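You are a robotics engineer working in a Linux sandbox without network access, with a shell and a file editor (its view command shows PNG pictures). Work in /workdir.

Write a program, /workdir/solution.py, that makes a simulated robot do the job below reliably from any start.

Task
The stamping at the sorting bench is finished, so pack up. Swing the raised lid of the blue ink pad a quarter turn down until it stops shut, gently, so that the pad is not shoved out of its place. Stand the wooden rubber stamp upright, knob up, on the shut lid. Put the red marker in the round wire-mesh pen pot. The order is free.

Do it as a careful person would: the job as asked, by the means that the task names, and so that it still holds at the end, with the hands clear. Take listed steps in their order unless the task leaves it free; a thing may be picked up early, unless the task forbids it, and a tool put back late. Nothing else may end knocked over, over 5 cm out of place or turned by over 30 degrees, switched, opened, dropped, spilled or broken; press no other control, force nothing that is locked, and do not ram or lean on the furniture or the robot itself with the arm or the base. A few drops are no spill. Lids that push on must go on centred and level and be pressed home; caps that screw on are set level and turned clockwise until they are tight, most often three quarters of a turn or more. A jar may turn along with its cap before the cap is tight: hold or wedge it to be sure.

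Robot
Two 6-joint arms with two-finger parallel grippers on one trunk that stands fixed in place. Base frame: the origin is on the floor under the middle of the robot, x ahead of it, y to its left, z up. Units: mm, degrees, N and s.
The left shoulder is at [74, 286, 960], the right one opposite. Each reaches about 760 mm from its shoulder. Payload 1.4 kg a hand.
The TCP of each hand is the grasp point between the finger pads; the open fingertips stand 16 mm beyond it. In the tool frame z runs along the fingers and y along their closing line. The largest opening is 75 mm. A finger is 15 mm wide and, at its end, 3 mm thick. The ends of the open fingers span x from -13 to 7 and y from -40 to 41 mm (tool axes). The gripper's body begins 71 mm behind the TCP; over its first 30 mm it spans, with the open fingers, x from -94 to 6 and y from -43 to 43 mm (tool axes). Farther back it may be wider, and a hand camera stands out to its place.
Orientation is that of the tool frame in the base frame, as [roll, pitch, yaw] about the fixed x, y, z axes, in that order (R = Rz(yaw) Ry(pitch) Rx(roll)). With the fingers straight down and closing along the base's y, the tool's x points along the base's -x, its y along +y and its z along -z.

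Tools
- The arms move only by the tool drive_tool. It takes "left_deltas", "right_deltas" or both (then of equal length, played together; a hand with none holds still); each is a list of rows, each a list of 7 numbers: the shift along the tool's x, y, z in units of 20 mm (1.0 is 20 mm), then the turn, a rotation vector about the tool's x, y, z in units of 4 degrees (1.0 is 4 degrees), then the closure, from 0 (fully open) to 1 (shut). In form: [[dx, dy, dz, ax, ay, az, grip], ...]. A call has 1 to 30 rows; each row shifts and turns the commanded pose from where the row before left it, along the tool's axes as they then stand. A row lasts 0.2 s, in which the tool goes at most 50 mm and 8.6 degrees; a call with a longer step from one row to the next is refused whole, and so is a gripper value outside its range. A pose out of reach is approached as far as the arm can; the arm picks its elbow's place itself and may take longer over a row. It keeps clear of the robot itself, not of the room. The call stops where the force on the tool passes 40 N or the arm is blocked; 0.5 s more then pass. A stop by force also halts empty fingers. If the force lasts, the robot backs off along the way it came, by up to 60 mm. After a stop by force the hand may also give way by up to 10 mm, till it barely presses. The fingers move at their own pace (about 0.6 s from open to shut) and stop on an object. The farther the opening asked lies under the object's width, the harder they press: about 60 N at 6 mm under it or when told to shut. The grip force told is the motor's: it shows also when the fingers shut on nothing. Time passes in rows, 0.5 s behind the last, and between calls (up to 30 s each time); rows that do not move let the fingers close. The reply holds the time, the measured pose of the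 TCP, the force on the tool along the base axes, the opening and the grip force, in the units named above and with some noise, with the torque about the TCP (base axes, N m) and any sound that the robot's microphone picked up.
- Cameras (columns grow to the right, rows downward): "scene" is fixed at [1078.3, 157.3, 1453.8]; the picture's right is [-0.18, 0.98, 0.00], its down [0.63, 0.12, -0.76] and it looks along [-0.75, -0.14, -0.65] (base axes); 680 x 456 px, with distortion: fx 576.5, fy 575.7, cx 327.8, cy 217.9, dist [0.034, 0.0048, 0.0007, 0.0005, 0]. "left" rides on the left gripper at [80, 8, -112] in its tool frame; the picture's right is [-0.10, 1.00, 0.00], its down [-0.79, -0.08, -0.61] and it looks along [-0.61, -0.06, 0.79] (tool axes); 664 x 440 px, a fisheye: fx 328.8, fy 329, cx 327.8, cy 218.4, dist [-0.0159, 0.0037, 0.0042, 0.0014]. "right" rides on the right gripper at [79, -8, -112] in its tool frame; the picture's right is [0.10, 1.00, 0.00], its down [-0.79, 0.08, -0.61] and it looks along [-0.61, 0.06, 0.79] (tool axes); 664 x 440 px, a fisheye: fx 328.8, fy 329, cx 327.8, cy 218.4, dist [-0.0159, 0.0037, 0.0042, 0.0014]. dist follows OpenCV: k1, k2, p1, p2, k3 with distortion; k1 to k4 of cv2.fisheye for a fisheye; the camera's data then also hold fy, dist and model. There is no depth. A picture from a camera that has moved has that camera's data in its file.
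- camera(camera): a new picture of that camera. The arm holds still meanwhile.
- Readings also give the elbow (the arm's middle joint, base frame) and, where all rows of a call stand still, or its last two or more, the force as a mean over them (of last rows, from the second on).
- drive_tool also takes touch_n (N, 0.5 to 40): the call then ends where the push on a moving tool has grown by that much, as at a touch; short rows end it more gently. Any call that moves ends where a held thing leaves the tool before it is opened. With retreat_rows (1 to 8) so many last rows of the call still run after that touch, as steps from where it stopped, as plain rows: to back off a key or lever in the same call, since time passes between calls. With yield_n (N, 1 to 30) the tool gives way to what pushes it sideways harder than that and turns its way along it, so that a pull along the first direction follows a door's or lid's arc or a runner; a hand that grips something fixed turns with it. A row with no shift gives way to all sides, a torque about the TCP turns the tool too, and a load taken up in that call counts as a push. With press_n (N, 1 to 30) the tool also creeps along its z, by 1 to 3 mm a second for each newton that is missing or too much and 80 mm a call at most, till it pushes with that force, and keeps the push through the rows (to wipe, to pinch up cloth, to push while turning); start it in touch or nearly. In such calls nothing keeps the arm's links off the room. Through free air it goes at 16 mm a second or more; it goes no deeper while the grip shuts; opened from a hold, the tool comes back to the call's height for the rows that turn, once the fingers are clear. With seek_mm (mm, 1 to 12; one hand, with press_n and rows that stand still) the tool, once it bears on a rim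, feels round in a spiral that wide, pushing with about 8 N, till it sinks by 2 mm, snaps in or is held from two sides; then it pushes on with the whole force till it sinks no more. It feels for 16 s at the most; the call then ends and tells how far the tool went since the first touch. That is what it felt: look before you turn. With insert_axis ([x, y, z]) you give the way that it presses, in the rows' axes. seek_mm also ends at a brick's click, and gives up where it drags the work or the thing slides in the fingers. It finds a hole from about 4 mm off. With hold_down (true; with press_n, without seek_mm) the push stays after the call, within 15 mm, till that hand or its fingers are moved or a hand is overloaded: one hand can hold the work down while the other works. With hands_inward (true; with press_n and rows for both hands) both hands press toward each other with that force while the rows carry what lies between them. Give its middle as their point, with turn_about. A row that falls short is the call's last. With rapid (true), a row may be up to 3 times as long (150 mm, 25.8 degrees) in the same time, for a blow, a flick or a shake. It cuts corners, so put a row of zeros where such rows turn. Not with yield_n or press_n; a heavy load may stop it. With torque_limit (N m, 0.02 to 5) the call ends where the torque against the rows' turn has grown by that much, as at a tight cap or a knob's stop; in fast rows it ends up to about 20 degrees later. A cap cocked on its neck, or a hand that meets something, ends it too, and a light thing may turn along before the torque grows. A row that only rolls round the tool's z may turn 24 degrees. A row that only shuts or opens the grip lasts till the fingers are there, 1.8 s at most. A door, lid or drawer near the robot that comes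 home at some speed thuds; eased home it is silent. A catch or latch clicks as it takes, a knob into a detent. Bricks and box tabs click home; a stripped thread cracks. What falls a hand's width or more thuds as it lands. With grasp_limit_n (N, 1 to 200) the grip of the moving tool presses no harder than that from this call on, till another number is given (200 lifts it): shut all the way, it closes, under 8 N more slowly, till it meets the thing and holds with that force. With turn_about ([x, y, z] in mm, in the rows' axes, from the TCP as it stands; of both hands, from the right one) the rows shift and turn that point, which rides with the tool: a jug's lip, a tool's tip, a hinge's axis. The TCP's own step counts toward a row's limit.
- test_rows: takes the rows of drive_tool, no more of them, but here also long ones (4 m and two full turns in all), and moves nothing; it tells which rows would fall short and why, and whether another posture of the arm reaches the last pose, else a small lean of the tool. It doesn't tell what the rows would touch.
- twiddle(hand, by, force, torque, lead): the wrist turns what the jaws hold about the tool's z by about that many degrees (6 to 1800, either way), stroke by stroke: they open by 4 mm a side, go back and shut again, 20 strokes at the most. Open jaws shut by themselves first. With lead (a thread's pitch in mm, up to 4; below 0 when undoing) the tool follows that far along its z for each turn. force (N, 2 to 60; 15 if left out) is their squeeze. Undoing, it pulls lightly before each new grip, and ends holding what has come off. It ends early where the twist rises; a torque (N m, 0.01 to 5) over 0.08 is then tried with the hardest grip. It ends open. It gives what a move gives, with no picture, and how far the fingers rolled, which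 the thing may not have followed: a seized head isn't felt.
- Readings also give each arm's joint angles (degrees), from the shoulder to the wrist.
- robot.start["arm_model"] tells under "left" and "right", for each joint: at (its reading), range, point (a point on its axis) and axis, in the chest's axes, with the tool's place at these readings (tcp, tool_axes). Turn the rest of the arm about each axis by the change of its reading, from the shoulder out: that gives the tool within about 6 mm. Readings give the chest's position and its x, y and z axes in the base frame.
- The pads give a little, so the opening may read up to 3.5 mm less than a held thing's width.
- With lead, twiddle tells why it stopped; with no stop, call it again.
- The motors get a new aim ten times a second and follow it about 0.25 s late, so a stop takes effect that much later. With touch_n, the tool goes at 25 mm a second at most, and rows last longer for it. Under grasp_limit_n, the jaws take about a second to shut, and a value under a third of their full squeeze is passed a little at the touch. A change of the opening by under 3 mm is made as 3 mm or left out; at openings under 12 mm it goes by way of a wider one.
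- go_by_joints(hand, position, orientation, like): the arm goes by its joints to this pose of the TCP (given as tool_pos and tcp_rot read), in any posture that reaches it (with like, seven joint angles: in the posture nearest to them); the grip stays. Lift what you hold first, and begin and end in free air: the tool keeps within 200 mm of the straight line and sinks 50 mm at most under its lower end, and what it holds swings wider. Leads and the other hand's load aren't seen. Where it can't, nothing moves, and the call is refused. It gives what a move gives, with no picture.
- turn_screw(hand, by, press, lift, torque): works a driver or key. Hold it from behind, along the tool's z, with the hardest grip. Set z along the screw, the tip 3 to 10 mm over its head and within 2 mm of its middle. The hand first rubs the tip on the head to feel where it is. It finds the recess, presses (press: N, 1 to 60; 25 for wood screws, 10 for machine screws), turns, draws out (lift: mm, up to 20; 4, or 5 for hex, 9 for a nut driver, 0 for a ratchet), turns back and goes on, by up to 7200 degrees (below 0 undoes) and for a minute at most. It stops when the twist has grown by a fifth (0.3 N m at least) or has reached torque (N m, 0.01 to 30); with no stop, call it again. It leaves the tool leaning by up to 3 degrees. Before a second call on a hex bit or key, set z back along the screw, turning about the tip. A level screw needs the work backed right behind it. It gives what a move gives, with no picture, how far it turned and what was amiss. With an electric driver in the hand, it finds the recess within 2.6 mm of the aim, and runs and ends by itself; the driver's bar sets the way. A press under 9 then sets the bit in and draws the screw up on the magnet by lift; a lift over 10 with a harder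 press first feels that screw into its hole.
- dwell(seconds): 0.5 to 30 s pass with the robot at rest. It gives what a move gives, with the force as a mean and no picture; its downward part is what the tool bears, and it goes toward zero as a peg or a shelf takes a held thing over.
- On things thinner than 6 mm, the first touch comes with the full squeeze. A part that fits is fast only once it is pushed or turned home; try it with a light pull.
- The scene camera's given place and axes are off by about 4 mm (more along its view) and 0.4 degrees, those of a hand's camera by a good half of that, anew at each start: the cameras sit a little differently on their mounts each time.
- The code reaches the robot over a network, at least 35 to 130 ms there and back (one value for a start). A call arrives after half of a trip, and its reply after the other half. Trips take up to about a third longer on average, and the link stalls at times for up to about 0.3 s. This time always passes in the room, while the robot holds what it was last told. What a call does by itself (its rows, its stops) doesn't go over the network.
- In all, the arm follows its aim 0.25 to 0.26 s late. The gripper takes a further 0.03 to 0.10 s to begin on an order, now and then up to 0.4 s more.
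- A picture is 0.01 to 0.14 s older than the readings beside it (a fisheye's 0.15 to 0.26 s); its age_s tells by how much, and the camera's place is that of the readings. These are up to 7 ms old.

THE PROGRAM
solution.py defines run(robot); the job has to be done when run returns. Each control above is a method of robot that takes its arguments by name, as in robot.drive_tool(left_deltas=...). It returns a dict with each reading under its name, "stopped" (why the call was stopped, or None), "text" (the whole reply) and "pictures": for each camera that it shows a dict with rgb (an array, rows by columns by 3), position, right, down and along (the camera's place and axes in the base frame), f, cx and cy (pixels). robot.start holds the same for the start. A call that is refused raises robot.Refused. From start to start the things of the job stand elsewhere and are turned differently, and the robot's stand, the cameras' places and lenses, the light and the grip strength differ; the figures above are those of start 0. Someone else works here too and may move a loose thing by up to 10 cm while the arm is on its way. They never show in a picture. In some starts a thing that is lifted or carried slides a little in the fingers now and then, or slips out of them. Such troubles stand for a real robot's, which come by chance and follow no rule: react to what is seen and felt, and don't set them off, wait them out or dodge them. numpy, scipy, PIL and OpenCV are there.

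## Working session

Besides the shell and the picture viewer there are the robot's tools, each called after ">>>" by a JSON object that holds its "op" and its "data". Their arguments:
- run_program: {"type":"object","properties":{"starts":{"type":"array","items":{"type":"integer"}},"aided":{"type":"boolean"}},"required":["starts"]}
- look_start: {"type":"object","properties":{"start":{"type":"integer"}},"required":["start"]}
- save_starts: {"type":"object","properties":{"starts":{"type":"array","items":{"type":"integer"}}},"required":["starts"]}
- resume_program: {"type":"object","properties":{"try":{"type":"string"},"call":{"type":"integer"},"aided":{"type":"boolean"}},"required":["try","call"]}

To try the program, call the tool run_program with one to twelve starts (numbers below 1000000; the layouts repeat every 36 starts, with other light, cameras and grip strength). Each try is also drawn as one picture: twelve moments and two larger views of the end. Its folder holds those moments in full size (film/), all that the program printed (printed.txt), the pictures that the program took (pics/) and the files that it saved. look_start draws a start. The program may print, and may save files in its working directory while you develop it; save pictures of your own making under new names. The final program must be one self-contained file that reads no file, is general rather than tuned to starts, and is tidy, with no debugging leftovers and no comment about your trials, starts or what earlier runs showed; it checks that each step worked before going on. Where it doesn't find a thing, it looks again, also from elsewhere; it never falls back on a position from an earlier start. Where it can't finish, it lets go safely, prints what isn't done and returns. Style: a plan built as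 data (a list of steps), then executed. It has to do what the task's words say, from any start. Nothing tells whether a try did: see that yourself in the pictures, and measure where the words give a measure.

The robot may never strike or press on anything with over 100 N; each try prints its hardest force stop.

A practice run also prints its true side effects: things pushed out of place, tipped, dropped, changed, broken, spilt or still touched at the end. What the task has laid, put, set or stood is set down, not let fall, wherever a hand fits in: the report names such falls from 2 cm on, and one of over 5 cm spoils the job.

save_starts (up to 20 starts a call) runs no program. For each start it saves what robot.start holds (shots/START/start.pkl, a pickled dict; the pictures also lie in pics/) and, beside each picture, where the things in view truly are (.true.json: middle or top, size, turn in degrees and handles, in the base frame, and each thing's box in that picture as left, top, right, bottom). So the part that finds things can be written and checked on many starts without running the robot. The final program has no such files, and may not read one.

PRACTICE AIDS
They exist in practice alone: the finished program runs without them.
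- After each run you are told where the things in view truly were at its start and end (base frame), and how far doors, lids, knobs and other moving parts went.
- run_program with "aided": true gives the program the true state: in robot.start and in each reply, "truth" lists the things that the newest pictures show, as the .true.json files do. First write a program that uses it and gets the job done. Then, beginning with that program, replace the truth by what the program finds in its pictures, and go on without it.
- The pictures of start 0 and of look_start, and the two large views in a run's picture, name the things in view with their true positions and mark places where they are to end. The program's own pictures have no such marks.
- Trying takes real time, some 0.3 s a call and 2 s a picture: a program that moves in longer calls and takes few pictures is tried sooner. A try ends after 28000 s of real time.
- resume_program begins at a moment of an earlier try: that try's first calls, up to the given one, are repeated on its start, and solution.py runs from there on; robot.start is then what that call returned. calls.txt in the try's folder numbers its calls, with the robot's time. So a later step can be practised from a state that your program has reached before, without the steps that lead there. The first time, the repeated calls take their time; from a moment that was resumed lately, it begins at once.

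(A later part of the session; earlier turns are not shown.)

>>> {"op": "run_program", "data": {"starts": [50,51,54,55,56,57,58,59,60,61,62,85], "aided": true}}

```text
start 50: the program ran to its end; ended at 861 s after 385 calls; force stops 0; side effects: none; picture: runs/050_start50/film.png
truly, at the start (base frame, mm): ink pad lid middle [537.0, -284.0, 764.0], turned to 85.0 degrees (shut 0.0, open 180.0); rubber stamp middle [377.0, -172.0, 759.0], turned 3.0 degrees; ink pad middle [538.0, -245.0, 726.0], turned 179.0 degrees; red marker middle [515.0, 55.0, 727.0], turned -90.0 degrees; pen pot middle [356.0, 122.0, 769.0], turned -130.0 degrees; marker cap middle [581.0, 55.0, 727.0], turned -90.0 degrees
truly, at the end (base frame, mm): ink pad lid middle [500.0, -253.0, 723.0], turned to 180.0 degrees (shut 0.0, open 180.0); rubber stamp middle [377.0, -172.0, 759.0], turned 3.0 degrees; ink pad middle [486.0, -182.0, 726.0], turned -169.0 degrees; red marker middle [362.0, 118.0, 814.0], turned 139.0 degrees; pen pot middle [356.0, 122.0, 769.0], turned -130.0 degrees
truly, parts that move: ink pad lid turns from 0 (shut) to 180 (open) degrees: 85 at the start, 85 to 180 on the way, 180 at the end; large catalogue cover turns from 0 (shut) to 178 (open) degrees: -0 at the start, -0 to -0 on the way, -0 at the end
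#18 t45 setback: the ink pad is not where it was
#23 t80 setback: the lid is not seen to be shut
#67 t182 setback: the ink pad is not as it was thought to be
#70 t194 setback: the lid is not seen to be shut
#115 t296 setback: the ink pad is not as it was thought to be
#118 t308 setback: the lid is not seen to be shut
#166 t410 setback: the ink pad is not as it was thought to be
#169 t422 setback: the lid is not seen to be shut
#214 t520 setback: the ink pad is not as it was thought to be
#217 t530 setback: the lid is not seen to be shut
#262 t630 setback: the ink pad is not as it was thought to be
#265 t639 setback: the lid is not seen to be shut
#307 t738 setback: the ink pad is not as it was thought to be
#310 t748 setback: the lid is not seen to be shut
#378 t841 setback: the lid is not shut
#378 t841 setback: the stamp is not standing on the lid
#379 t841 setback: the lid is not shut
#379 t841 setback: the stamp is not standing on the lid
#380 t841 setback: the lid is not shut
#380 t841 setback: the stamp is not standing on the lid
#381 t841 setback: the lid is not shut
#381 t841 setback: the stamp is not standing on the lid
#382 t841 setback: the lid is not shut
#382 t841 setback: the stamp is not standing on the lid
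#383 t841 setback: the lid is not shut
#383 t841 setback: the stamp is not standing on the lid
#384 t841 setback: the lid is not shut
#384 t841 setback: the stamp is not standing on the lid
#385 t861 Not done: shut the lid of the ink pad; stand the stamp on the shut lid.

start 51: the program ran to its end; ended at 240 s after 148 calls; force stops 0; side effects: none; picture: runs/050_start51/film.png
truly, at the start (base frame, mm): ink pad lid middle [357.0, -416.0, 764.0], turned to 85.0 degrees (shut 0.0, open 180.0); rubber stamp middle [265.0, -460.0, 759.0], turned 74.0 degrees; ink pad middle [353.0, -377.0, 726.0], turned -173.0 degrees; red marker middle [438.0, -289.0, 727.0], turned -135.0 degrees; pen pot middle [499.0, -8.0, 769.0], turned -156.0 degrees; marker cap middle [485.0, -337.0, 727.0], turned -135.0 degrees; oblong clear tub middle [559.0, -501.0, 754.0], turned -137.0 degrees
truly, at the end (base frame, mm): ink pad lid middle [353.0, -376.0, 733.0], turned to -0.0 degrees (shut 0.0, open 180.0); rubber stamp middle [357.0, -376.0, 775.0], turned 21.0 degrees; ink pad middle [353.0, -376.0, 726.0], turned -173.0 degrees; red marker middle [486.0, 4.0, 803.0], turned 76.0 degrees; pen pot middle [499.0, -8.0, 769.0], turned -156.0 degrees; oblong transfer offcut middle [370.0, -691.0, 725.0], its own corners [[377.0, -663.0, 724.0], [342.0, -701.0, 724.0], [362.0, -720.0, 724.0], [398.0, -682.0, 724.0]], 100% lying open; cut-out transfer middle [398.0, -696.0, 725.0], its own corners [[397.0, -659.0, 724.0], [362.0, -695.0, 726.0], [412.0, -718.0, 724.0], [420.0, -709.0, 724.0]], 100% lying open; pointed transfer offcut middle [372.0, -740.0, 724.0], its own corners [[368.0, -723.0, 724.0], [368.0, -723.0, 724.0], [371.0, -756.0,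 724.0], [388.0, -744.0, 724.0]], 100% lying open; oblong clear tub middle [559.0, -501.0, 754.0], turned -137.0 degrees; blank grey slip middle [212.0, -838.0, 731.0], its own corners [[223.0, -810.0, 730.0], [186.0, -852.0, 730.0], [201.0, -866.0, 730.0], [239.0, -825.0, 729.0]], 100% lying open
truly, parts that move: ink pad lid turns from 0 (shut) to 180 (open) degrees: 85 at the start, -0 to 85 on the way, -0 at the end
#148 t240 All done.

start 54: the program ran to its end; ended at 253 s after 144 calls; force stops 0; side effects: none; picture: runs/050_start54/film.png
truly, at the start (base frame, mm): ink pad lid middle [468.0, -172.0, 764.0], turned to 85.0 degrees (shut 0.0, open 180.0); rubber stamp middle [332.0, -325.0, 759.0], turned -75.0 degrees; ink pad middle [429.0, -174.0, 726.0], turned -87.0 degrees; red marker middle [465.0, 5.0, 727.0], turned -90.0 degrees; pen pot middle [350.0, 139.0, 769.0], turned -155.0 degrees; marker cap middle [531.0, 5.0, 727.0], turned -90.0 degrees
truly, at the end (base frame, mm): ink pad lid middle [429.0, -174.0, 733.0], turned to -0.0 degrees (shut 0.0, open 180.0); rubber stamp middle [430.0, -175.0, 775.0], turned -87.0 degrees; ink pad middle [429.0, -174.0, 726.0], turned -87.0 degrees; red marker middle [358.0, 133.0, 814.0], turned -94.0 degrees; pen pot middle [350.0, 139.0, 769.0], turned -155.0 degrees
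truly, parts that move: ink pad lid turns from 0 (shut) to 180 (open) degrees: 85 at the start, -0 to 85 on the way, -0 at the end
#144 t253 All done.

start 55: the program ran to its end; ended at 256 s after 152 calls; force stops 0; side effects: none; picture: runs/050_start55/film.png
truly, at the start (base frame, mm): ink pad lid middle [500.0, -94.0, 764.0], turned to 85.0 degrees (shut 0.0, open 180.0); rubber stamp middle [351.0, -317.0, 759.0], turned 153.0 degrees; ink pad middle [500.0, -133.0, 726.0], turned 0.0 degrees; red marker middle [515.0, 55.0, 727.0], turned -90.0 degrees; pen pot middle [347.0, 146.0, 769.0], turned 17.0 degrees; marker cap middle [581.0, 55.0, 727.0], turned -90.0 degrees
truly, at the end (base frame, mm): ink pad lid middle [500.0, -133.0, 733.0], turned to -0.0 degrees (shut 0.0, open 180.0); rubber stamp middle [500.0, -133.0, 775.0], turned -180.0 degrees; ink pad middle [500.0, -133.0, 726.0], turned 0.0 degrees; red marker middle [353.0, 171.0, 810.0], turned -86.0 degrees; pen pot middle [347.0, 146.0, 769.0], turned 17.0 degrees
truly, parts that move: ink pad lid turns from 0 (shut) to 180 (open) degrees: 85 at the start, -0 to 85 on the way, -0 at the end
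#152 t256 All done.

start 56: the program ran to its end; ended at 242 s after 144 calls; force stops 0; side effects: none; picture: runs/050_start56/film.png
truly, at the start (base frame, mm): ink pad lid middle [297.0, -400.0, 764.0], turned to 85.0 degrees (shut 0.0, open 180.0); rubber stamp middle [166.0, -522.0, 759.0], turned 46.0 degrees; ink pad middle [277.0, -433.0, 726.0], turned -32.0 degrees; red marker middle [403.0, -325.0, 727.0], turned -135.0 degrees; pen pot middle [453.0, -42.0, 769.0], turned -102.0 degrees; marker cap middle [450.0, -372.0, 727.0], turned -135.0 degrees; oblong clear tub middle [523.0, -536.0, 754.0], turned -137.0 degrees
truly, at the end (base frame, mm): ink pad lid middle [276.0, -433.0, 733.0], turned to -0.0 degrees (shut 0.0, open 180.0); rubber stamp middle [280.0, -436.0, 775.0], turned 128.0 degrees; ink pad middle [276.0, -433.0, 726.0], turned -32.0 degrees; red marker middle [445.0, -17.0, 810.0], turned 122.0 degrees; pen pot middle [453.0, -41.0, 769.0], turned -102.0 degrees; oblong transfer offcut middle [335.0, -727.0, 725.0], its own corners [[342.0, -698.0, 724.0], [307.0, -736.0, 724.0], [327.0, -755.0, 724.0], [363.0, -717.0, 724.0]], 100% lying open; cut-out transfer middle [363.0, -731.0, 725.0], its own corners [[361.0, -695.0, 724.0], [327.0, -730.0, 726.0], [376.0, -753.0, 724.0], [385.0, -744.0, 724.0]], 100% lying open; oblong clear tub middle [523.0, -536.0, 754.0], turned -137.0 degrees; pointed transfer offcut middle [337.0, -776.0, 724.0], its own corners [[333.0, -758.0, 724.0], [333.0, -758.0, 724.0], [335.0, -792.0, 724.0], [352.0, -779.0, 724.0]], 100% lying open
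truly, parts that move: ink pad lid turns from 0 (shut) to 180 (open) degrees: 85 at the start, -0 to 85 on the way, -0 at the end; large catalogue cover turns from 0 (shut) to 178 (open) degrees: -0 at the start, -0 to -0 on the way, -0 at the end
#144 t242 All done.

start 57: the program ran to its end; ended at 444 s after 259 calls; force stops 0; side effects: none; picture: runs/050_start57/film.png
truly, at the start (base frame, mm): ink pad lid middle [560.0, -74.0, 764.0], turned to 85.0 degrees (shut 0.0, open 180.0); rubber stamp middle [536.0, -239.0, 759.0], turned -96.0 degrees; ink pad middle [584.0, -43.0, 726.0], turned 142.0 degrees; red marker middle [565.0, 55.0, 727.0], turned -90.0 degrees; pen pot middle [476.0, 330.0, 769.0], turned -85.0 degrees
truly, at the end (base frame, mm): ink pad lid middle [585.0, -42.0, 733.0], turned to -0.0 degrees (shut 0.0, open 180.0); rubber stamp middle [591.0, -44.0, 775.0], turned -39.0 degrees; ink pad middle [585.0, -42.0, 726.0], turned 142.0 degrees; red marker middle [467.0, 313.0, 803.0], turned 81.0 degrees; pen pot middle [476.0, 330.0, 769.0], turned -84.0 degrees; marker cap middle [475.0, 348.0, 746.0], turned 81.0 degrees
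truly, parts that move: ink pad lid turns from 0 (shut) to 180 (open) degrees: 85 at the start, -0 to 85 on the way, -0 at the end; large catalogue cover turns from 0 (shut) to 178 (open) degrees: -0 at the start, -0 to -0 on the way, -0 at the end
#120 t217 setback: the ink pad is not where it was
#122 t222 setback: the ink pad was not found
#123 t222 setback: the ink pad was not found
#142 t248 setback: the ink pad was not found
#174 t306 setback: the ink pad is not where it was
#176 t310 setback: the ink pad was not found
#177 t310 setback: the ink pad was not found
#197 t336 setback: the ink pad was not found
#259 t444 All done.

start 58: the program ran to its end; ended at 258 s after 144 calls; force stops 0; side effects: none; picture: runs/050_start58/film.png
truly, at the start (base frame, mm): ink pad lid middle [560.0, -45.0, 764.0], turned to 85.0 degrees (shut 0.0, open 180.0); rubber stamp middle [377.0, -84.0, 759.0], turned 128.0 degrees; ink pad middle [537.0, -14.0, 726.0], turned -143.0 degrees; red marker middle [515.0, 105.0, 727.0], turned -90.0 degrees; pen pot middle [496.0, 242.0, 769.0], turned 57.0 degrees; marker cap middle [582.0, 105.0, 727.0], turned -90.0 degrees
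truly, at the end (base frame, mm): ink pad lid middle [539.0, -13.0, 733.0], turned to -0.0 degrees (shut 0.0, open 180.0); rubber stamp middle [546.0, -18.0, 775.0], turned 37.0 degrees; ink pad middle [539.0, -13.0, 726.0], turned -143.0 degrees; red marker middle [480.0, 222.0, 810.0], turned 43.0 degrees; pen pot middle [496.0, 242.0, 769.0], turned 57.0 degrees
truly, parts that move: ink pad lid turns from 0 (shut) to 180 (open) degrees: 85 at the start, -0 to 85 on the way, -0 at the end
#144 t258 All done.

start 59: the program ran to its end; ended at 317 s after 179 calls; force stops 0; side effects: none; picture: runs/050_start59/film.png
truly, at the start (base frame, mm): ink pad lid middle [567.0, -233.0, 764.0], turned to 85.0 degrees (shut 0.0, open 180.0); rubber stamp middle [388.0, -290.0, 759.0], turned 69.0 degrees; ink pad middle [528.0, -233.0, 726.0], turned -90.0 degrees; red marker middle [565.0, 5.0, 727.0], turned -90.0 degrees; pen pot middle [422.0, 99.0, 769.0], turned 52.0 degrees
truly, at the end (base frame, mm): ink pad lid middle [530.0, -233.0, 733.0], turned to -0.0 degrees (shut 0.0, open 180.0); rubber stamp middle [532.0, -233.0, 775.0], turned 89.0 degrees; ink pad middle [530.0, -233.0, 726.0], turned -90.0 degrees; red marker middle [427.0, 96.0, 814.0], turned -83.0 degrees; pen pot middle [422.0, 99.0, 769.0], turned 52.0 degrees
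truly, parts that move: ink pad lid turns from 0 (shut) to 180 (open) degrees: 85 at the start, -0 to 85 on the way, -0 at the end; large catalogue cover turns from 0 (shut) to 178 (open) degrees: -0 at the start, -0 to -0 on the way, -0 at the end
#60 t128 setback: the left arm stopped short: the red marker slipped out
#64 t134 setback: the marker is not in the pot
#179 t317 All done.

start 60: the program ran to its end; ended at 253 s after 144 calls; force stops 0; side effects: none; picture: runs/050_start60/film.png
truly, at the start (base frame, mm): ink pad lid middle [565.0, -71.0, 764.0], turned to 85.0 degrees (shut 0.0, open 180.0); rubber stamp middle [440.0, -207.0, 759.0], turned -170.0 degrees; ink pad middle [562.0, -110.0, 726.0], turned -5.0 degrees; red marker middle [615.0, 55.0, 727.0], turned -90.0 degrees; pen pot middle [470.0, 274.0, 769.0], turned -116.0 degrees
truly, at the end (base frame, mm): ink pad lid middle [565.0, -109.0, 733.0], turned to -0.0 degrees (shut 0.0, open 180.0); rubber stamp middle [564.0, -110.0, 775.0], turned 160.0 degrees; ink pad middle [565.0, -109.0, 726.0], turned -5.0 degrees; red marker middle [454.0, 264.0, 803.0], turned 38.0 degrees; pen pot middle [470.0, 274.0, 769.0], turned -115.0 degrees
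truly, parts that move: ink pad lid turns from 0 (shut) to 180 (open) degrees: 85 at the start, -0 to 85 on the way, -0 at the end
#144 t253 All done.

start 61: the program ran to its end; ended at 954 s after 394 calls; force stops 0; side effects: pen pot tipped; pen pot was pushed out of place; picture: runs/050_start61/film.png
truly, at the start (base frame, mm): ink pad lid middle [552.0, -213.0, 764.0], turned to 85.0 degrees (shut 0.0, open 180.0); rubber stamp middle [306.0, -258.0, 759.0], turned -93.0 degrees; ink pad middle [530.0, -181.0, 726.0], turned -145.0 degrees; red marker middle [465.0, 105.0, 727.0], turned -90.0 degrees; pen pot middle [490.0, 282.0, 769.0], turned 84.0 degrees; marker cap middle [532.0, 105.0, 727.0], turned -90.0 degrees
truly, at the end (base frame, mm): ink pad lid middle [456.0, -154.0, 733.0], turned to -0.0 degrees (shut 0.0, open 180.0); rubber stamp middle [451.0, -151.0, 775.0], turned -134.0 degrees; ink pad middle [456.0, -154.0, 726.0], turned -134.0 degrees; red marker middle [467.0, 108.0, 731.0], turned -12.0 degrees; pen pot middle [546.0, 125.0, 759.0], turned -56.0 degrees
truly, parts that move: ink pad lid turns from 0 (shut) to 180 (open) degrees: 85 at the start, -0 to 180 on the way, -0 at the end; large catalogue cover turns from 0 (shut) to 178 (open) degrees: -0 at the start, -0 to -0 on the way, -0 at the end
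#22 t61 setback: the ink pad is not where it was
#27 t99 setback: the lid is not seen to be shut
#73 t207 setback: the ink pad is not as it was thought to be
#76 t221 setback: the lid is not seen to be shut
#117 t322 setback: the ink pad is not as it was thought to be
#120 t334 setback: the lid is not seen to be shut
#162 t434 setback: the ink pad is not as it was thought to be
#198 t498 setback: the pen pot is not where it was
#199 t498 setback: the pen pot was not found
#200 t498 setback: the pen pot was not found
#220 t529 setback: the pen pot was not found
#242 t585 setback: the pen pot was not found
#242 t585 setback: the pen pot was not found
#262 t639 setback: the pen pot was not found
#262 t639 setback: the pen pot was not found
#284 t702 setback: the pen pot was not found
#284 t702 setback: the pen pot was not found
#306 t764 setback: the pen pot was not found
#306 t764 setback: the pen pot was not found
#327 t818 setback: the pen pot was not found
#327 t818 setback: the pen pot was not found
#349 t880 setback: the pen pot was not found
#349 t880 setback: the pen pot was not found
#394 t954 Not done: put the marker in the pen pot.

start 62: the program ran to its end; ended at 418 s after 102 calls; force stops 0; side effects: none; picture: runs/050_start62/film.png
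truly, at the start (base frame, mm): ink pad lid middle [483.0, -85.0, 764.0], turned to 85.0 degrees (shut 0.0, open 180.0); rubber stamp middle [341.0, -180.0, 759.0], turned -147.0 degrees; ink pad middle [477.0, -46.0, 726.0], turned -171.0 degrees; red marker middle [515.0, 55.0, 727.0], turned -90.0 degrees; pen pot middle [343.0, 68.0, 769.0], turned -8.0 degrees; marker cap middle [581.0, 55.0, 727.0], turned -90.0 degrees
truly, at the end (base frame, mm): ink pad lid middle [535.0, -17.0, 733.0], turned to -0.0 degrees (shut 0.0, open 180.0); rubber stamp middle [533.0, -18.0, 775.0], turned -166.0 degrees; ink pad middle [535.0, -17.0, 726.0], turned -180.0 degrees; red marker middle [515.0, 55.0, 727.0], turned -90.0 degrees; pen pot middle [343.0, 68.0, 769.0], turned -8.0 degrees
truly, parts that move: ink pad lid turns from 0 (shut) to 180 (open) degrees: 85 at the start, -0 to 93.1 on the way, -0 at the end
#18 t50 setback: the ink pad has been moved
#22 t64 setback: the lid is not seen to be shut
#46 t119 setback: there is no free way to take the red marker
#46 t119 setback: the marker is not in the pot
#47 t119 setback: there is no free way to take the red marker
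#47 t119 setback: the marker is not in the pot
#48 t119 setback: there is no free way to take the red marker
#48 t119 setback: the marker is not in the pot
#49 t119 setback: there is no free way to take the red marker
#49 t119 setback: the marker is not in the pot
#50 t119 setback: there is no free way to take the red marker
#50 t119 setback: the marker is not in the pot
#51 t119 setback: there is no free way to take the red marker
#51 t119 setback: the marker is not in the pot
#52 t119 setback: there is no free way to take the red marker
#52 t119 setback: the marker is not in the pot
#102 t418 Not done: put the marker in the pen pot.

start 85: the program ran to its end; ended at 257 s after 152 calls; force stops 0; side effects: none; picture: runs/050_start85/film.png
truly, at the start (base frame, mm): ink pad lid middle [202.0, -490.0, 764.0], turned to 85.0 degrees (shut 0.0, open 180.0); rubber stamp middle [139.0, -519.0, 759.0], turned -116.0 degrees; ink pad middle [223.0, -457.0, 726.0], turned 147.0 degrees; red marker middle [403.0, -325.0, 727.0], turned -135.0 degrees; pen pot middle [467.0, -70.0, 769.0], turned 7.0 degrees; marker cap middle [450.0, -372.0, 727.0], turned -135.0 degrees; oblong clear tub middle [523.0, -536.0, 754.0], turned -137.0 degrees; oblong transfer offcut middle [334.0, -727.0, 725.0], its own corners [[342.0, -698.0, 724.0], [307.0, -736.0, 724.0], [327.0, -755.0, 724.0], [362.0, -717.0, 724.0]], 100% lying open; cut-out transfer middle [363.0, -731.0, 725.0], its own corners [[361.0, -695.0, 724.0], [327.0, -730.0, 726.0], [376.0, -753.0, 724.0], [385.0, -744.0, 724.0]], 100% lying open; pointed transfer offcut middle [336.0, -776.0, 724.0], its own corners [[333.0, -758.0, 724.0], [333.0, -758.0, 724.0], [335.0, -792.0, 724.0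], [352.0, -779.0, 724.0]], 100% lying open
truly, at the end (base frame, mm): ink pad lid middle [223.0, -457.0, 733.0], turned to -0.0 degrees (shut 0.0, open 180.0); rubber stamp middle [221.0, -459.0, 775.0], turned -29.0 degrees; ink pad middle [223.0, -457.0, 726.0], turned 147.0 degrees; red marker middle [463.0, -87.0, 803.0], turned 90.0 degrees; pen pot middle [467.0, -70.0, 769.0], turned 7.0 degrees; oblong transfer offcut middle [334.0, -727.0, 725.0], its own corners [[342.0, -698.0, 724.0], [307.0, -736.0, 724.0], [327.0, -755.0, 724.0], [362.0, -717.0, 724.0]], 100% lying open; cut-out transfer middle [363.0, -731.0, 725.0], its own corners [[361.0, -695.0, 724.0], [327.0, -730.0, 726.0], [376.0, -753.0, 724.0], [385.0, -744.0, 724.0]], 100% lying open; oblong clear tub middle [523.0, -536.0, 754.0], turned -137.0 degrees; pointed transfer offcut middle [336.0, -776.0, 724.0], its own corners [[333.0, -758.0, 724.0], [333.0, -758.0, 724.0], [335.0, -792.0, 724.0], [352.0, -779.0, 724.0]], 100% lying open
truly, parts that move: ink pad lid turns from 0 (shut) to 180 (open) degrees: 85 at the start, -0 to 85 on the way, -0 at the end; large catalogue cover turns from 0 (shut) to 178 (open) degrees: -0 at the start, -0 to -0 on the way, -0 at the end
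#10 t30 setback: the rubber stamp has been moved
#13 t37 setback: the lid is not seen to be shut
#152 t257 All done.
```

View /workdir/runs/050_start50/film.png

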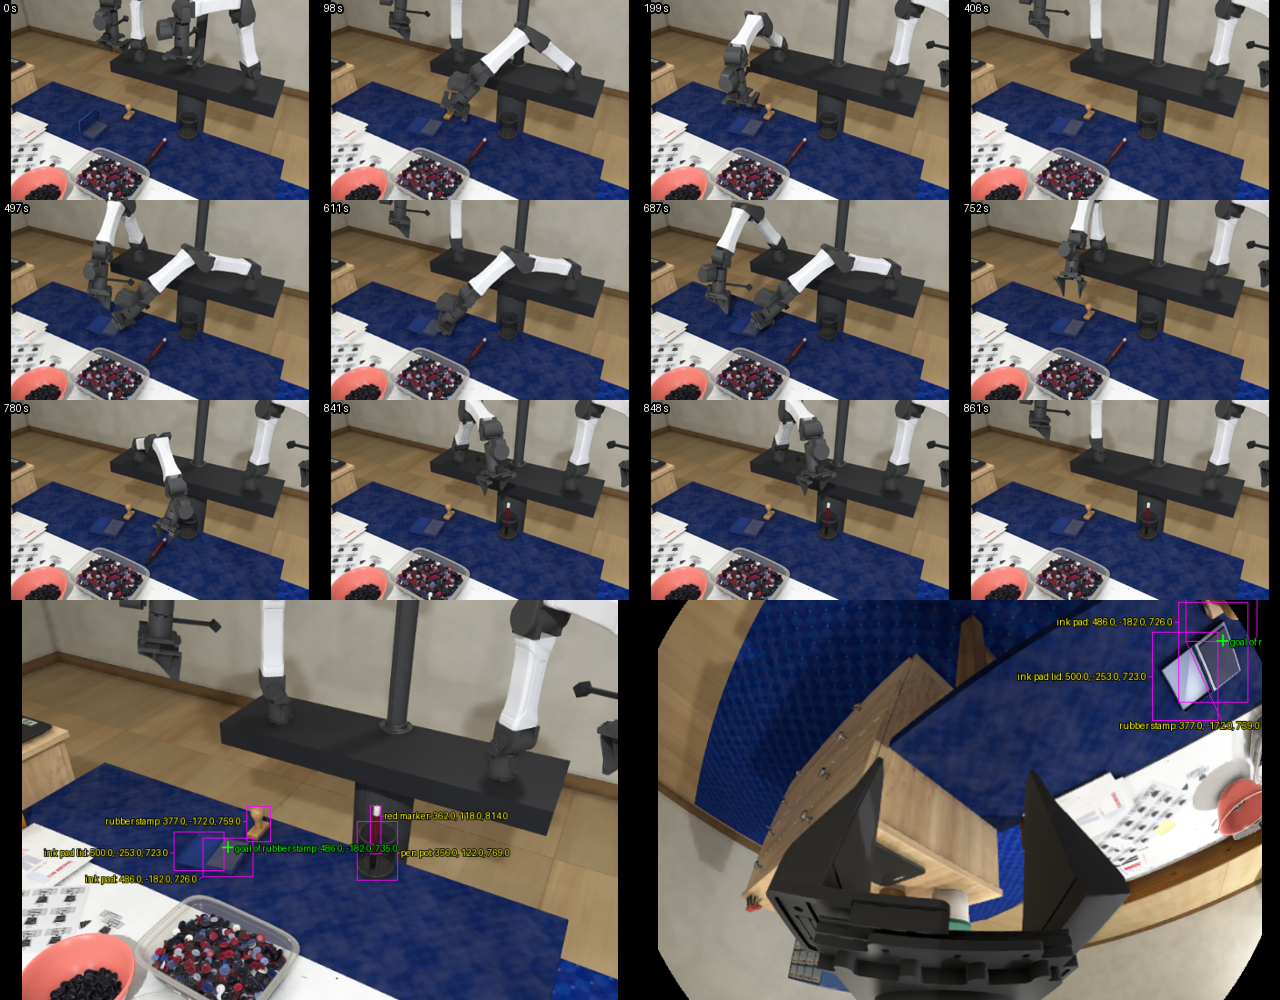

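View /workdir/runs/050_start61/film.png

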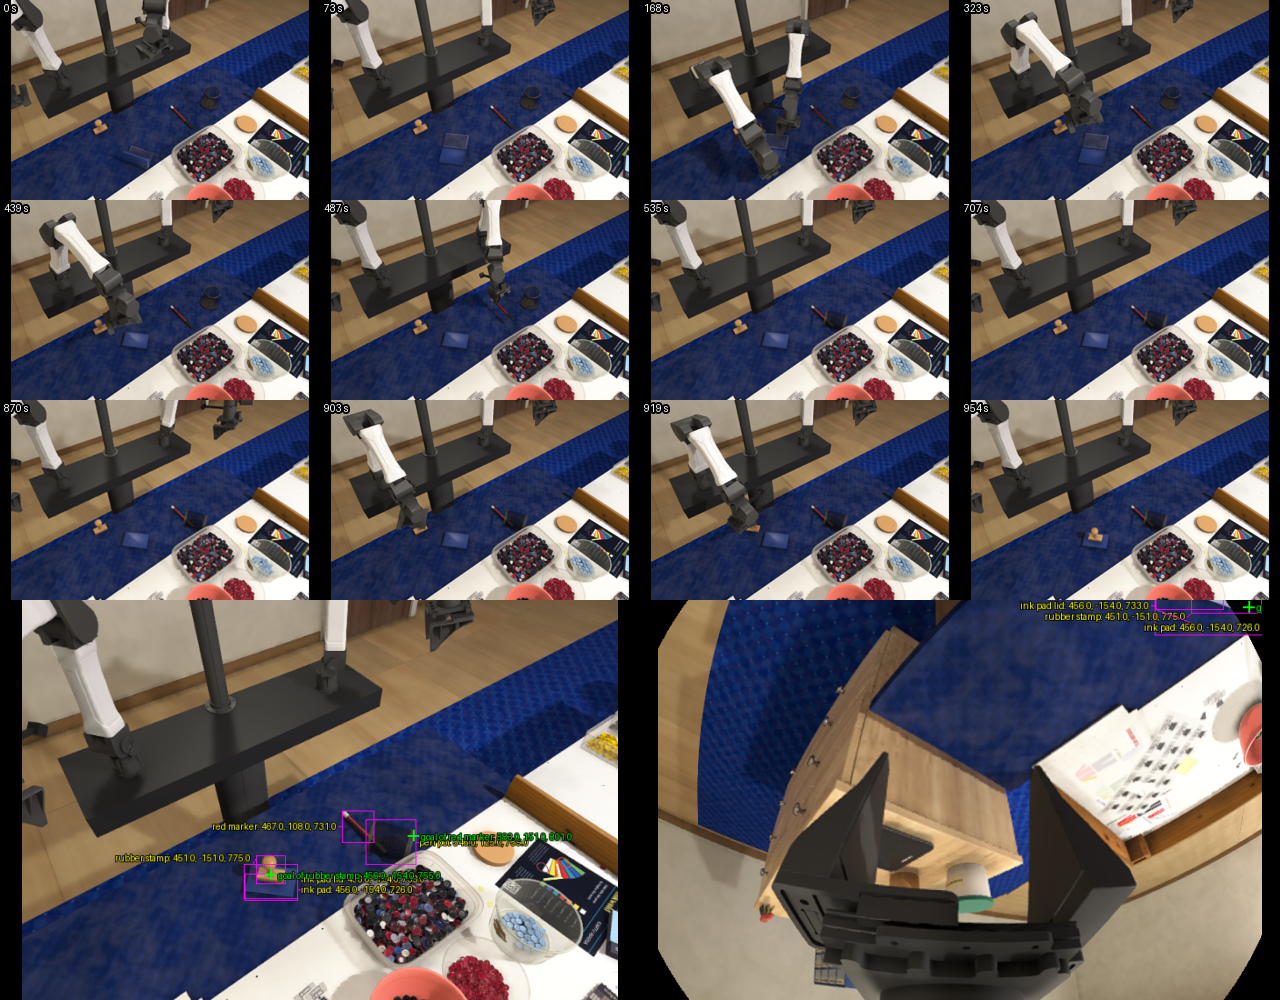

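```bash
cd /workdir && cat show.py hist.py; cat exp4.py exp12.py exp14.py
```

```text
"""show.py RUN:START moves [from to] | views [n,...] [scale] | finds"""
from dev import *
import glob, lib
def load(run):
    return pickle.load(open('/workdir/runs/%03d_start%s'%(int(run.split(':')[0]),run.split(':')[1])+'/log.pkl','rb'))
def pic(e):
    p=dict(e['picture']); p['rgb']=cv2.imdecode(p['rgb'],1); return p
def blind(e,p): return np.unpackbits(e['blind'])[:p['rgb'].shape[0]*p['rgb'].shape[1]].reshape(p['rgb'].shape[:2]).astype(bool)
def mkview(e,mask=True):
    p=pic(e); v=View(p)
    if 'camera' in e: v.camera=Pose(*e['camera']); v.likeliest=e['likeliest']
    v.tcp=e['tcp']
    if mask: v.blind=blind(e,p)
    return v
def sg(x): return x and Sighting(getattr(lib,x[0]),Pose(*x[1]),*x[2:])
def seen_pose(tcp,s):
    """pose in the frame of the view's (uncorrected) camera"""
    if tcp is None: return s.pose
    return Pose(tcp+s.tilt.T@(s.pose.at+s.sag*Z-tcp),s.tilt.T@s.pose.axes)
def render(e,gain=1.3,marks=True):
    p=pic(e); im=np.clip(p['rgb'][:,:,::-1]*gain,0,255).astype(np.uint8).copy()
    if not marks: return im
    cs,_=cv2.findContours(blind(e,p).astype(np.uint8),cv2.RETR_LIST,cv2.CHAIN_APPROX_NONE); cv2.drawContours(im,cs,-1,(255,0,255),1)
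    def dots(v,sh,pose,col):
        t=sh.template(pose.inner(v.camera.at),3.5)
        for a,b in zip(*v.project(pose.outer(t.points))): cv2.circle(im,(int(round(a)),int(round(b))),1,col,-1)
    for f in e['finds']:
        v=Lens(p,Pose(*f['camera']))
        if f['new']: s=sg(f['new']); dots(v,s.shape,seen_pose(f['tcp'],s),(0,255,0))
        elif f['old']: s=sg(f['old']); dots(v,s.shape,s.pose,(0,0,255))
    for side,a in e['arms'].items():
        if a['load']: dots(Lens(p,Pose(*e['camera'])),getattr(lib,a['load'][0]),Pose(*a['pose'])@Pose(*a['load'][1]),(0,255,255))
    return im
def tr(e): return {t['name']:t for t in e['truth'] or []} if not isinstance(e['truth'],dict) else e['truth']
np.set_printoptions(legacy="1.25")
if __name__=='__main__':
    L=load(sys.argv[1])
    if sys.argv[2]=='moves':
        lo,hi=(map(int,sys.argv[3:5]) if len(sys.argv)>3 else (0,9999))
        for m in L['moves']:
            if lo<=m['n']<=hi:
                R=Rotation.from_euler('xyz',m['rot'],degrees=True).as_matrix()
                print(m['n'],m['t'],m['side'][0],m['rows'],'/'.join(m['where'][-3:]),m['pos'],'lag',(m['pos']-m['aim'][0]).round(1).tolist(),f"{np.linalg.norm(turn_vector(R@m['aim'][1].T)):.1f}",'F',np.round(m['F']).astype(int).tolist(),'w',m['w'],m['stopped'] or '',m['extra'] or '')
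    elif sys.argv[2]=='finds':
        lo,hi=(map(int,sys.argv[3:5]) if len(sys.argv)>3 else (0,9999))
        for e in L['views']:
            if lo<=e['n']<=hi:
                for f in e['finds']:
                    best={}
                    for x in f['all']: best[x[0]]=max(best.get(x[0],-9),x[2])
                    s=sg(f['new'])
                    print(e['n'],e['cam'],'/'.join(e['where'][-2:]),f['kind'][5:],f['old'] and f['old'][0],'share',f['share'] and round(f['share'],2),'->',s and (f['new'][0],s.place.round().astype(int).tolist(),round(s.score,2),'tilt',round(np.linalg.norm(turn_vector(s.tilt)),1),'sag',round(s.sag,1)),'off',f['offset'] and round(f['offset']),{k:round(v,2) for k,v in best.items()},e['notes'] or '')
    else:
        ns=eval(sys.argv[3]) if len(sys.argv)>3 and sys.argv[3] else None
        E=[e for e in L['views'] if ns is None or e['n'] in ns]
        sc=float(sys.argv[4]) if len(sys.argv)>4 else (0.5 if len(E)>9 else 0.75 if len(E)>4 else 1)
        sheet([render(e,marks=sys.argv[2]=='views') for e in E],'v/s.png',cols=4 if sc<=0.5 else 3 if sc<1 else 2,scale=sc,labels=[f"{e['n']} {e['cam']} {(e['where'] or [''])[-1]}" for e in E]); print([e['n'] for e in E])
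from show import *
L=load(sys.argv[1]); lo,hi=map(int,sys.argv[2:4]); names=sys.argv[4].split(',')
for e in L['views']:
    if lo<=e['n']<=hi:
        T=tr(e); print(e['n'],round(e['t'],1),e['cam'],(e['where'] or [''])[-1],[(t['centre'],t.get('yaw',t.get('now')),t.get('tilt','')) for n in names for k,t in T.items() if k.endswith(n)])

# experiment harness: resumes with the true places as first beliefs
def _truth_things(job):
    r = job.robot.camera(camera='scene'); T = {t['name']: t for t in r['truth']}
    def P(n): return Pose([*T[n]['centre'][:2], 720.], turn(Z, T[n]['yaw']))
    a = T['ink pad lid']['now']
    job.things[Pad.name] = Sighting(FLAT_PAD if a > 130 else OPEN_PAD if a > 30 else SHUT_PAD, P(Pad.name)); job.forms[Pad.name] = [job.things[Pad.name].shape]
    job.things[Stamp.name] = Sighting(STAMP, P(Stamp.name)); job.things[Pot.name] = Sighting(POT, P(Pot.name))
    R = turn(Z, T[Marker.name]['yaw'] + 90); job.things[Marker.name] = Sighting(MARKER, Pose(P(Marker.name).at + R @ X * 7.75, R) @ MARKER.rest)
def _tell(job, cam='scene'):
    job.view(None if cam == 'scene' else job.arm); T = {t['name']: t for t in job.robot.last['truth']}
    print('truth', [(T[n]['centre'], T[n].get('now', T[n].get('yaw'))) for n in ('ink pad', 'ink pad lid') if n in T])
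def _exp(robot):
    job = Job(robot); _truth_things(job)
    job.raise_lid(); _tell(job)
_run = _exp
VARIANTS = [1, 2]
def _state(job):
    r = job.robot.robot.camera(camera='scene'); T = {t['name']: t for t in r['truth']}
    return np.array(T["ink pad"]["centre"]), T['ink pad']['yaw'], T['ink pad lid']['now']
def _knock(job):
    _truth_things(job); pad = job.things[Pad.name]
    if pad.shape is not OPEN_PAD: return
    mirror = Things({**job.things, Pad.name: pad._replace(pose=pad.pose @ Pose([0, 72, 0], turn(Z, 180)))})
    axes, arm = cheapest([(*Planner(arm, mirror).push(), arm) for arm in job.arms], "knock")
    job.take_turn(arm); path = push_path(mirror[Pad.name].pose, axes, np.linspace(132, 60, 10)); job.things[Pad.name] = pad._replace(shape=SHUT_PAD)
    job.travel(path[0].shifted(60 * Z), 0.); arm.follow(arm.as_read(path), 8); arm.line(arm.pose.shifted(60 * Z)); job.park()
def _exp(robot):
    global V
    job = Job(robot)
    for V in VARIANTS:
        job.attempt([(_knock,)]); a = _state(job)
        if a[2] < 170: job.attempt([(_knock,)]); a = _state(job)
        if a[2] < 170: _print('not flat', a[2]); break
        _truth_things(job); n = job.robot.n; job.attempt([(Job.raise_lid,)]); job.park(); b = _state(job)
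        _print(V, '#', n, 'lid', b[2], 'pad', ((b[0] - a[0]) @ turn(Z, a[1]))[:2].round(), (b[1] - a[1] + 180) % 360 - 180)
_run = _exp
VARIANTS = [1, 2]
_follow = Arm.follow
def _f2(arm, path, speed, opening=None):
    if speed != 4 or path.at.ndim < 2: return _follow(arm, path, speed, opening)
    out = []; a = _state(JOB); P = Pose([*A0[0][:2], 720.], turn(Z, A0[1]))
    def note():
        s = _state(JOB); d = (s[0] - A0[0]) @ P.axes
        tip = P.inner(arm.pose.outer(16 * Z)) - d * [1, 1, 0] - [0, 36, 8]
        lag = (arm.reading.at - arm.aim.at) @ P.axes
        out.append(f'lid{s[2]:.0f} pad{d[1]:.0f} tip x{tip[0]:.0f} r{np.hypot(*tip[1:]):.0f} a{np.degrees(np.arctan2(tip[2], -tip[1])) % 360:.0f} lag{lag.round().astype(int).tolist()}'.replace(', ', ','))
    note()
    for i, j in ((0, 4), (4, 7), (7, 11), (11, 17), (17, 25)): _follow(arm, path[i:j], speed); note()
    _print(arm.side, 'z', (arm.pose.axes[:, 2] @ P.axes).round(2).tolist(), 'y', (arm.pose.axes[:, 1] @ P.axes).round(2).tolist(), '\n  ' + '\n  '.join(out))
Arm.follow = _f2
_rl = Job.raise_lid
def _r2(job):
    global A0; A0 = _state(job); _rl(job)
Job.raise_lid = _r2
```

```bash
cd /workdir && export OMP_NUM_THREADS=1 && python hist.py 50:61 160 222 pot,marker | cut -c1-200; python show.py 50:61 moves 186 222 | cut -c1-220; python show.py 50:61 finds 186 200 | cut -c1-240
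```

```text
161 433.8 scene glance [([490.0, 282.0, 769.0], 84.0, 0), ([465.0, 105.0, 727.0], -90.0, 90)]
162 433.8 right look [([490.0, 282.0, 769.0], 84.0, 0), ([465.0, 105.0, 727.0], -90.0, 90)]
163 433.8 scene glance [([490.0, 282.0, 769.0], 84.0, 0), ([465.0, 105.0, 727.0], -90.0, 90)]
165 443.4 right check_lid [([490.0, 282.0, 769.0], 84.0, 0), ([465.0, 105.0, 727.0], -90.0, 90)]
166 443.4 scene glance [([490.0, 282.0, 769.0], 84.0, 0), ([465.0, 105.0, 727.0], -90.0, 90)]
169 458.8 scene glance [([490.0, 282.0, 769.0], 84.0, 0), ([465.0, 105.0, 727.0], -90.0, 90)]
170 458.8 left look [([490.0, 282.0, 769.0], 84.0, 0), ([465.0, 105.0, 727.0], -90.0, 90)]
173 464.3 scene glance [([490.0, 282.0, 769.0], 84.0, 0), ([465.0, 105.0, 727.0], -90.0, 90)]
174 464.3 left confirm [([490.0, 282.0, 769.0], 84.0, 0), ([465.0, 105.0, 727.0], -90.0, 90)]
177 468.4 scene glance [([490.0, 282.0, 769.0], 84.0, 0), ([465.0, 105.0, 727.0], -90.0, 90)]
178 468.4 left confirm [([490.0, 282.0, 769.0], 84.0, 0), ([465.0, 105.0, 727.0], -90.0, 90)]
190 480.3 scene glance [([490.0, 282.0, 769.0], 84.0, 0), ([465.0, 105.0, 727.0], -90.0, 90)]
191 480.3 left confirm [([490.0, 282.0, 769.0], 84.0, 0), ([465.0, 105.0, 727.0], -90.0, 90)]
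194 486.9 scene glance [([490.0, 282.0, 769.0], 84.0, 0), ([459.0, 112.0, 776.0], -97.0, 91)]
197 498.0 scene glance [([490.0, 282.0, 769.0], 84.0, 0), ([490.0, 277.0, 939.0], -69.0, 177)]
198 498.0 left look [([490.0, 282.0, 769.0], 84.0, 0), ([490.0, 277.0, 939.0], -69.0, 177)]
199 498.0 scene glance [([490.0, 282.0, 769.0], 84.0, 0), ([490.0, 277.0, 939.0], -69.0, 177)]
200 498.0 scene glance [([490.0, 282.0, 769.0], 84.0, 0), ([490.0, 277.0, 939.0], -69.0, 177)]
201 498.0 scene glance [([490.0, 282.0, 769.0], 84.0, 0), ([490.0, 277.0, 939.0], -69.0, 177)]
186 477.6 l 1 do/pick/lower [417.1, 110.6, 737.7] lag [-0.1, -1.1, 11.0] 0.4 F [-2, 1, 7] w 43.9  
187 478.4 l 1 do/pick/lower [417.1, 110.7, 737.5] lag [-0.0, -1.0, 13.8] 0.4 F [-5, 2, 11] w 43.9  
188 479.1 l 1 do/pick/lower [417.0, 110.6, 737.6] lag [-0.1, -1.0, 16.9] 0.4 F [-5, 3, 13] w 43.9  
189 480.3 l 3 do/pick/lower [417.3, 110.7, 738.4] lag [0.3, -0.8, 3.8] 0.4 F [-2, -1, 1] w 43.6  
192 484.8 l 7 do/pick/grip [417.2, 110.1, 738.1] lag [0.2, -1.4, 3.5] 0.4 F [-3, 2, 3] w 12.9  
193 486.9 l 8 attempt/do/pick [412.8, 113.4, 788.2] lag [-4.2, 1.9, -6.4] 0.9 F [1, 0, -2] w 12.9  
195 495.0 l 30 set_down/face/travel [466.1, 242.7, 974.5] lag [-2.3, -0.7, 1.0] 1.0 F [-5, -3, 0] w 12.9  
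196 498.0 l 12 set_down/face/travel [485.6, 286.0, 983.2] lag [-1.3, -0.5, 4.7] 1.2 F [-2, -1, 2] w 12.9  
202 510.0 l 30 put_back/set_down/travel [419.9, 125.4, 781.9] lag [-1.9, 2.1, -0.8] 1.2 F [2, -1, -1] w 12.9  
203 511.6 l 5 put_back/set_down/travel [413.4, 112.4, 771.6] lag [-2.5, 2.5, -3.0] 1.1 F [2, -2, -1] w 12.9  
204 512.4 l 1 put_back/set_down/settle [413.9, 111.1, 772.4] lag [-4.5, 3.7, -5.2] 1.6 F [6, -2, -4] w 12.9  
205 513.4 l 2 put_back/set_down/lower [419.6, 107.5, 774.4] lag [0.2, 0.8, 4.8] 0.6 F [0, 1, 2] w 12.9  
206 514.4 l 2 put_back/set_down/lower [419.2, 107.5, 767.5] lag [1.6, -0.4, 5.9] 0.7 F [0, 1, 2] w 12.9  
207 515.4 l 2 put_back/set_down/lower [416.9, 108.8, 759.5] lag [1.0, -0.2, 5.9] 0.7 F [0, 0, 2] w 12.9  
208 516.4 l 2 put_back/set_down/lower [417.0, 109.2, 753.6] lag [1.6, -0.3, 6.6] 0.7 F [0, 0, 2] w 12.9  
209 517.2 l 1 put_back/set_down/lower [415.9, 109.9, 747.5] lag [1.1, 0.0, 5.2] 0.7 F [-1, 0, 2] w 12.9  
210 518.0 l 1 put_back/set_down/lower [415.8, 109.8, 744.9] lag [1.0, -0.0, 5.6] 0.7 F [0, 1, 2] w 12.9  
211 518.8 l 1 put_back/set_down/lower [415.9, 109.3, 741.7] lag [1.1, -0.5, 5.4] 0.6 F [-2, 3, 4] w 12.9  
212 519.5 l 1 put_back/set_down/lower [417.3, 108.7, 740.6] lag [2.5, -1.1, 7.3] 0.9 F [0, 1, 2] w 12.9  
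213 520.3 l 1 put_back/set_down/lower [419.3, 107.6, 739.1] lag [4.6, -2.1, 8.8] 1.3 F [0, 1, 2] w 12.9  
214 521.1 l 1 put_back/set_down/lower [419.5, 107.7, 738.7] lag [4.8, -2.0, 11.4] 1.4 F [-4, 2, 7] w 12.9  
215 521.9 l 1 put_back/set_down/lower [419.5, 107.5, 738.6] lag [4.9, -2.1, 14.3] 1.5 F [-3, 2, 8] w 12.9  
216 522.9 l 2 put_back/set_down/lower [419.7, 107.4, 739.3] lag [5.1, -2.2, 3.7] 1.5 F [1, 0, 1] w 12.9  
217 524.1 l 3 set_down/let_go/grip [417.4, 108.7, 738.4] lag [2.8, -0.9, 2.8] 1.0 F [0, 0, 0] w 15.8  
218 525.9 l 6 set_down/let_go/grip [416.7, 105.7, 738.8] lag [2.1, -3.9, 3.2] 1.2 F [0, -1, 0] w 36.3  
219 527.9 l 7 put_back/set_down/let_go [391.9, 111.1, 779.0] lag [1.2, 0.3, -0.5] 0.5 F [4, -1, -2] w 36.3  
220 529.3 l 4 put_back/set_down/let_go [387.7, 114.0, 825.3] lag [-2.9, 3.2, -4.2] 0.9 F [1, 0, -2] w 36.3  
221 530.7 l 4 attempt/do/withdraw [387.8, 113.5, 856.1] lag [-2.8, 2.8, -5.4] 1.0 F [1, 0, -3] w 36.3  
222 535.0 l 18 do/retire/travel [233.7, 506.4, 1020.1] lag [-0.0, -0.4, -0.4] 0.3 F [-2, -2, -2] w 36.3  
190 scene confirm/glance any None share None -> ('POT', [490, 276, 722], 2.33, 'tilt', 0.1, 'sag', 0.0) off None {'POT': 2.33} 
190 scene confirm/glance again POT share 1.0 -> ('POT', [490, 276, 722], 2.33, 'tilt', 0.1, 'sag', 0.0) off 1 {} 
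190 scene confirm/glance any None share None -> ('STAMP', [308, -261, 740], 2.29, 'tilt', 0.0, 'sag', 0.1) off None {'STAMP': 2.29} 
190 scene confirm/glance again STAMP share 1.0 -> ('STAMP', [308, -261, 740], 2.29, 'tilt', 0.0, 'sag', 0.1) off 1 {} 
190 scene confirm/glance any None share None -> ('SHUT_PAD', [456, -156, 728], 1.37, 'tilt', 0.1, 'sag', 0.1) off None {'SHUT_PAD': 1.37} 
190 scene confirm/glance again SHUT_PAD share 1.0 -> ('SHUT_PAD', [456, -156, 728], 1.37, 'tilt', 0.1, 'sag', 0.1) off 12 {} 
191 left pick/confirm any None share None -> ('MARKER', [472, 106, 727], 2.7, 'tilt', 0.4, 'sag', -1.1) off None {'MARKER': 2.7} 
191 left pick/confirm again MARKER share 0.12 -> ('MARKER', [472, 106, 727], 2.7, 'tilt', 0.4, 'sag', -1.1) off 3 {} 
194 scene set_down/glance any None share None -> ('POT', [489, 276, 722], 2.24, 'tilt', 0.0, 'sag', 0.1) off None {'POT': 2.24} 
194 scene set_down/glance again POT share 1.0 -> ('POT', [489, 276, 722], 2.24, 'tilt', 0.0, 'sag', 0.1) off 1 {} 
194 scene set_down/glance any None share None -> ('STAMP', [308, -261, 740], 2.31, 'tilt', 0.0, 'sag', 0.0) off None {'STAMP': 2.31} 
194 scene set_down/glance again STAMP share 1.0 -> ('STAMP', [308, -261, 740], 2.31, 'tilt', 0.0, 'sag', 0.0) off 1 {} 
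194 scene set_down/glance any None share None -> ('SHUT_PAD', [456, -156, 728], 1.37, 'tilt', 0.1, 'sag', 0.0) off None {'SHUT_PAD': 1.37} 
194 scene set_down/glance again SHUT_PAD share 1.0 -> ('SHUT_PAD', [456, -156, 728], 1.37, 'tilt', 0.1, 'sag', 0.0) off 13 {} 
197 scene look/glance any None share None -> ('STAMP', [308, -261, 740], 2.28, 'tilt', 0.0, 'sag', 0.0) off None {'STAMP': 2.28} 
197 scene look/glance again STAMP share 1.0 -> ('STAMP', [308, -261, 740], 2.28, 'tilt', 0.0, 'sag', 0.0) off 1 {} 
197 scene look/glance any None share None -> ('SHUT_PAD', [456, -156, 728], 1.4, 'tilt', 0.1, 'sag', 0.0) off None {'SHUT_PAD': 1.4} 
197 scene look/glance again SHUT_PAD share 1.0 -> ('SHUT_PAD', [456, -156, 728], 1.4, 'tilt', 0.1, 'sag', 0.0) off 13 {} 
198 left set_down/look any None share None -> ('POT', [497, 287, 722], 0.19, 'tilt', 3.2, 'sag', -0.6) off None {'POT': 0.19} 
198 left set_down/look again POT share 0.11 -> None off None {} 
199 scene set_down/glance any None share None -> ('STAMP', [308, -261, 740], 2.29, 'tilt', 0.0, 'sag', 0.0) off None {'STAMP': 2.29} 
199 scene set_down/glance again STAMP share 1.0 -> ('STAMP', [308, -261, 740], 2.29, 'tilt', 0.0, 'sag', 0.0) off 1 {} 
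199 scene set_down/glance any None share None -> ('SHUT_PAD', [456, -156, 728], 1.42, 'tilt', 0.1, 'sag', 0.0) off None {'SHUT_PAD': 1.42} 
199 scene set_down/glance again SHUT_PAD share 1.0 -> ('SHUT_PAD', [456, -156, 728], 1.42, 'tilt', 0.1, 'sag', 0.0) off 13 {} 
200 scene set_down/glance any None share None -> ('STAMP', [309, -262, 740], 2.3, 'tilt', 0.1, 'sag', 0.0) off None {'STAMP': 2.3} 
200 scene set_down/glance again STAMP share 1.0 -> ('STAMP', [309, -262, 740], 2.3, 'tilt', 0.1, 'sag', 0.0) off 1 {} 
200 scene set_down/glance any None share None -> ('SHUT_PAD', [456, -156, 728], 1.39, 'tilt', 0.1, 'sag', -0.0) off None {'SHUT_PAD': 1.39} 
200 scene set_down/glance again SHUT_PAD share 1.0 -> ('SHUT_PAD', [456, -156, 728], 1.39, 'tilt', 0.1, 'sag', -0.0) off 13 {} 
```

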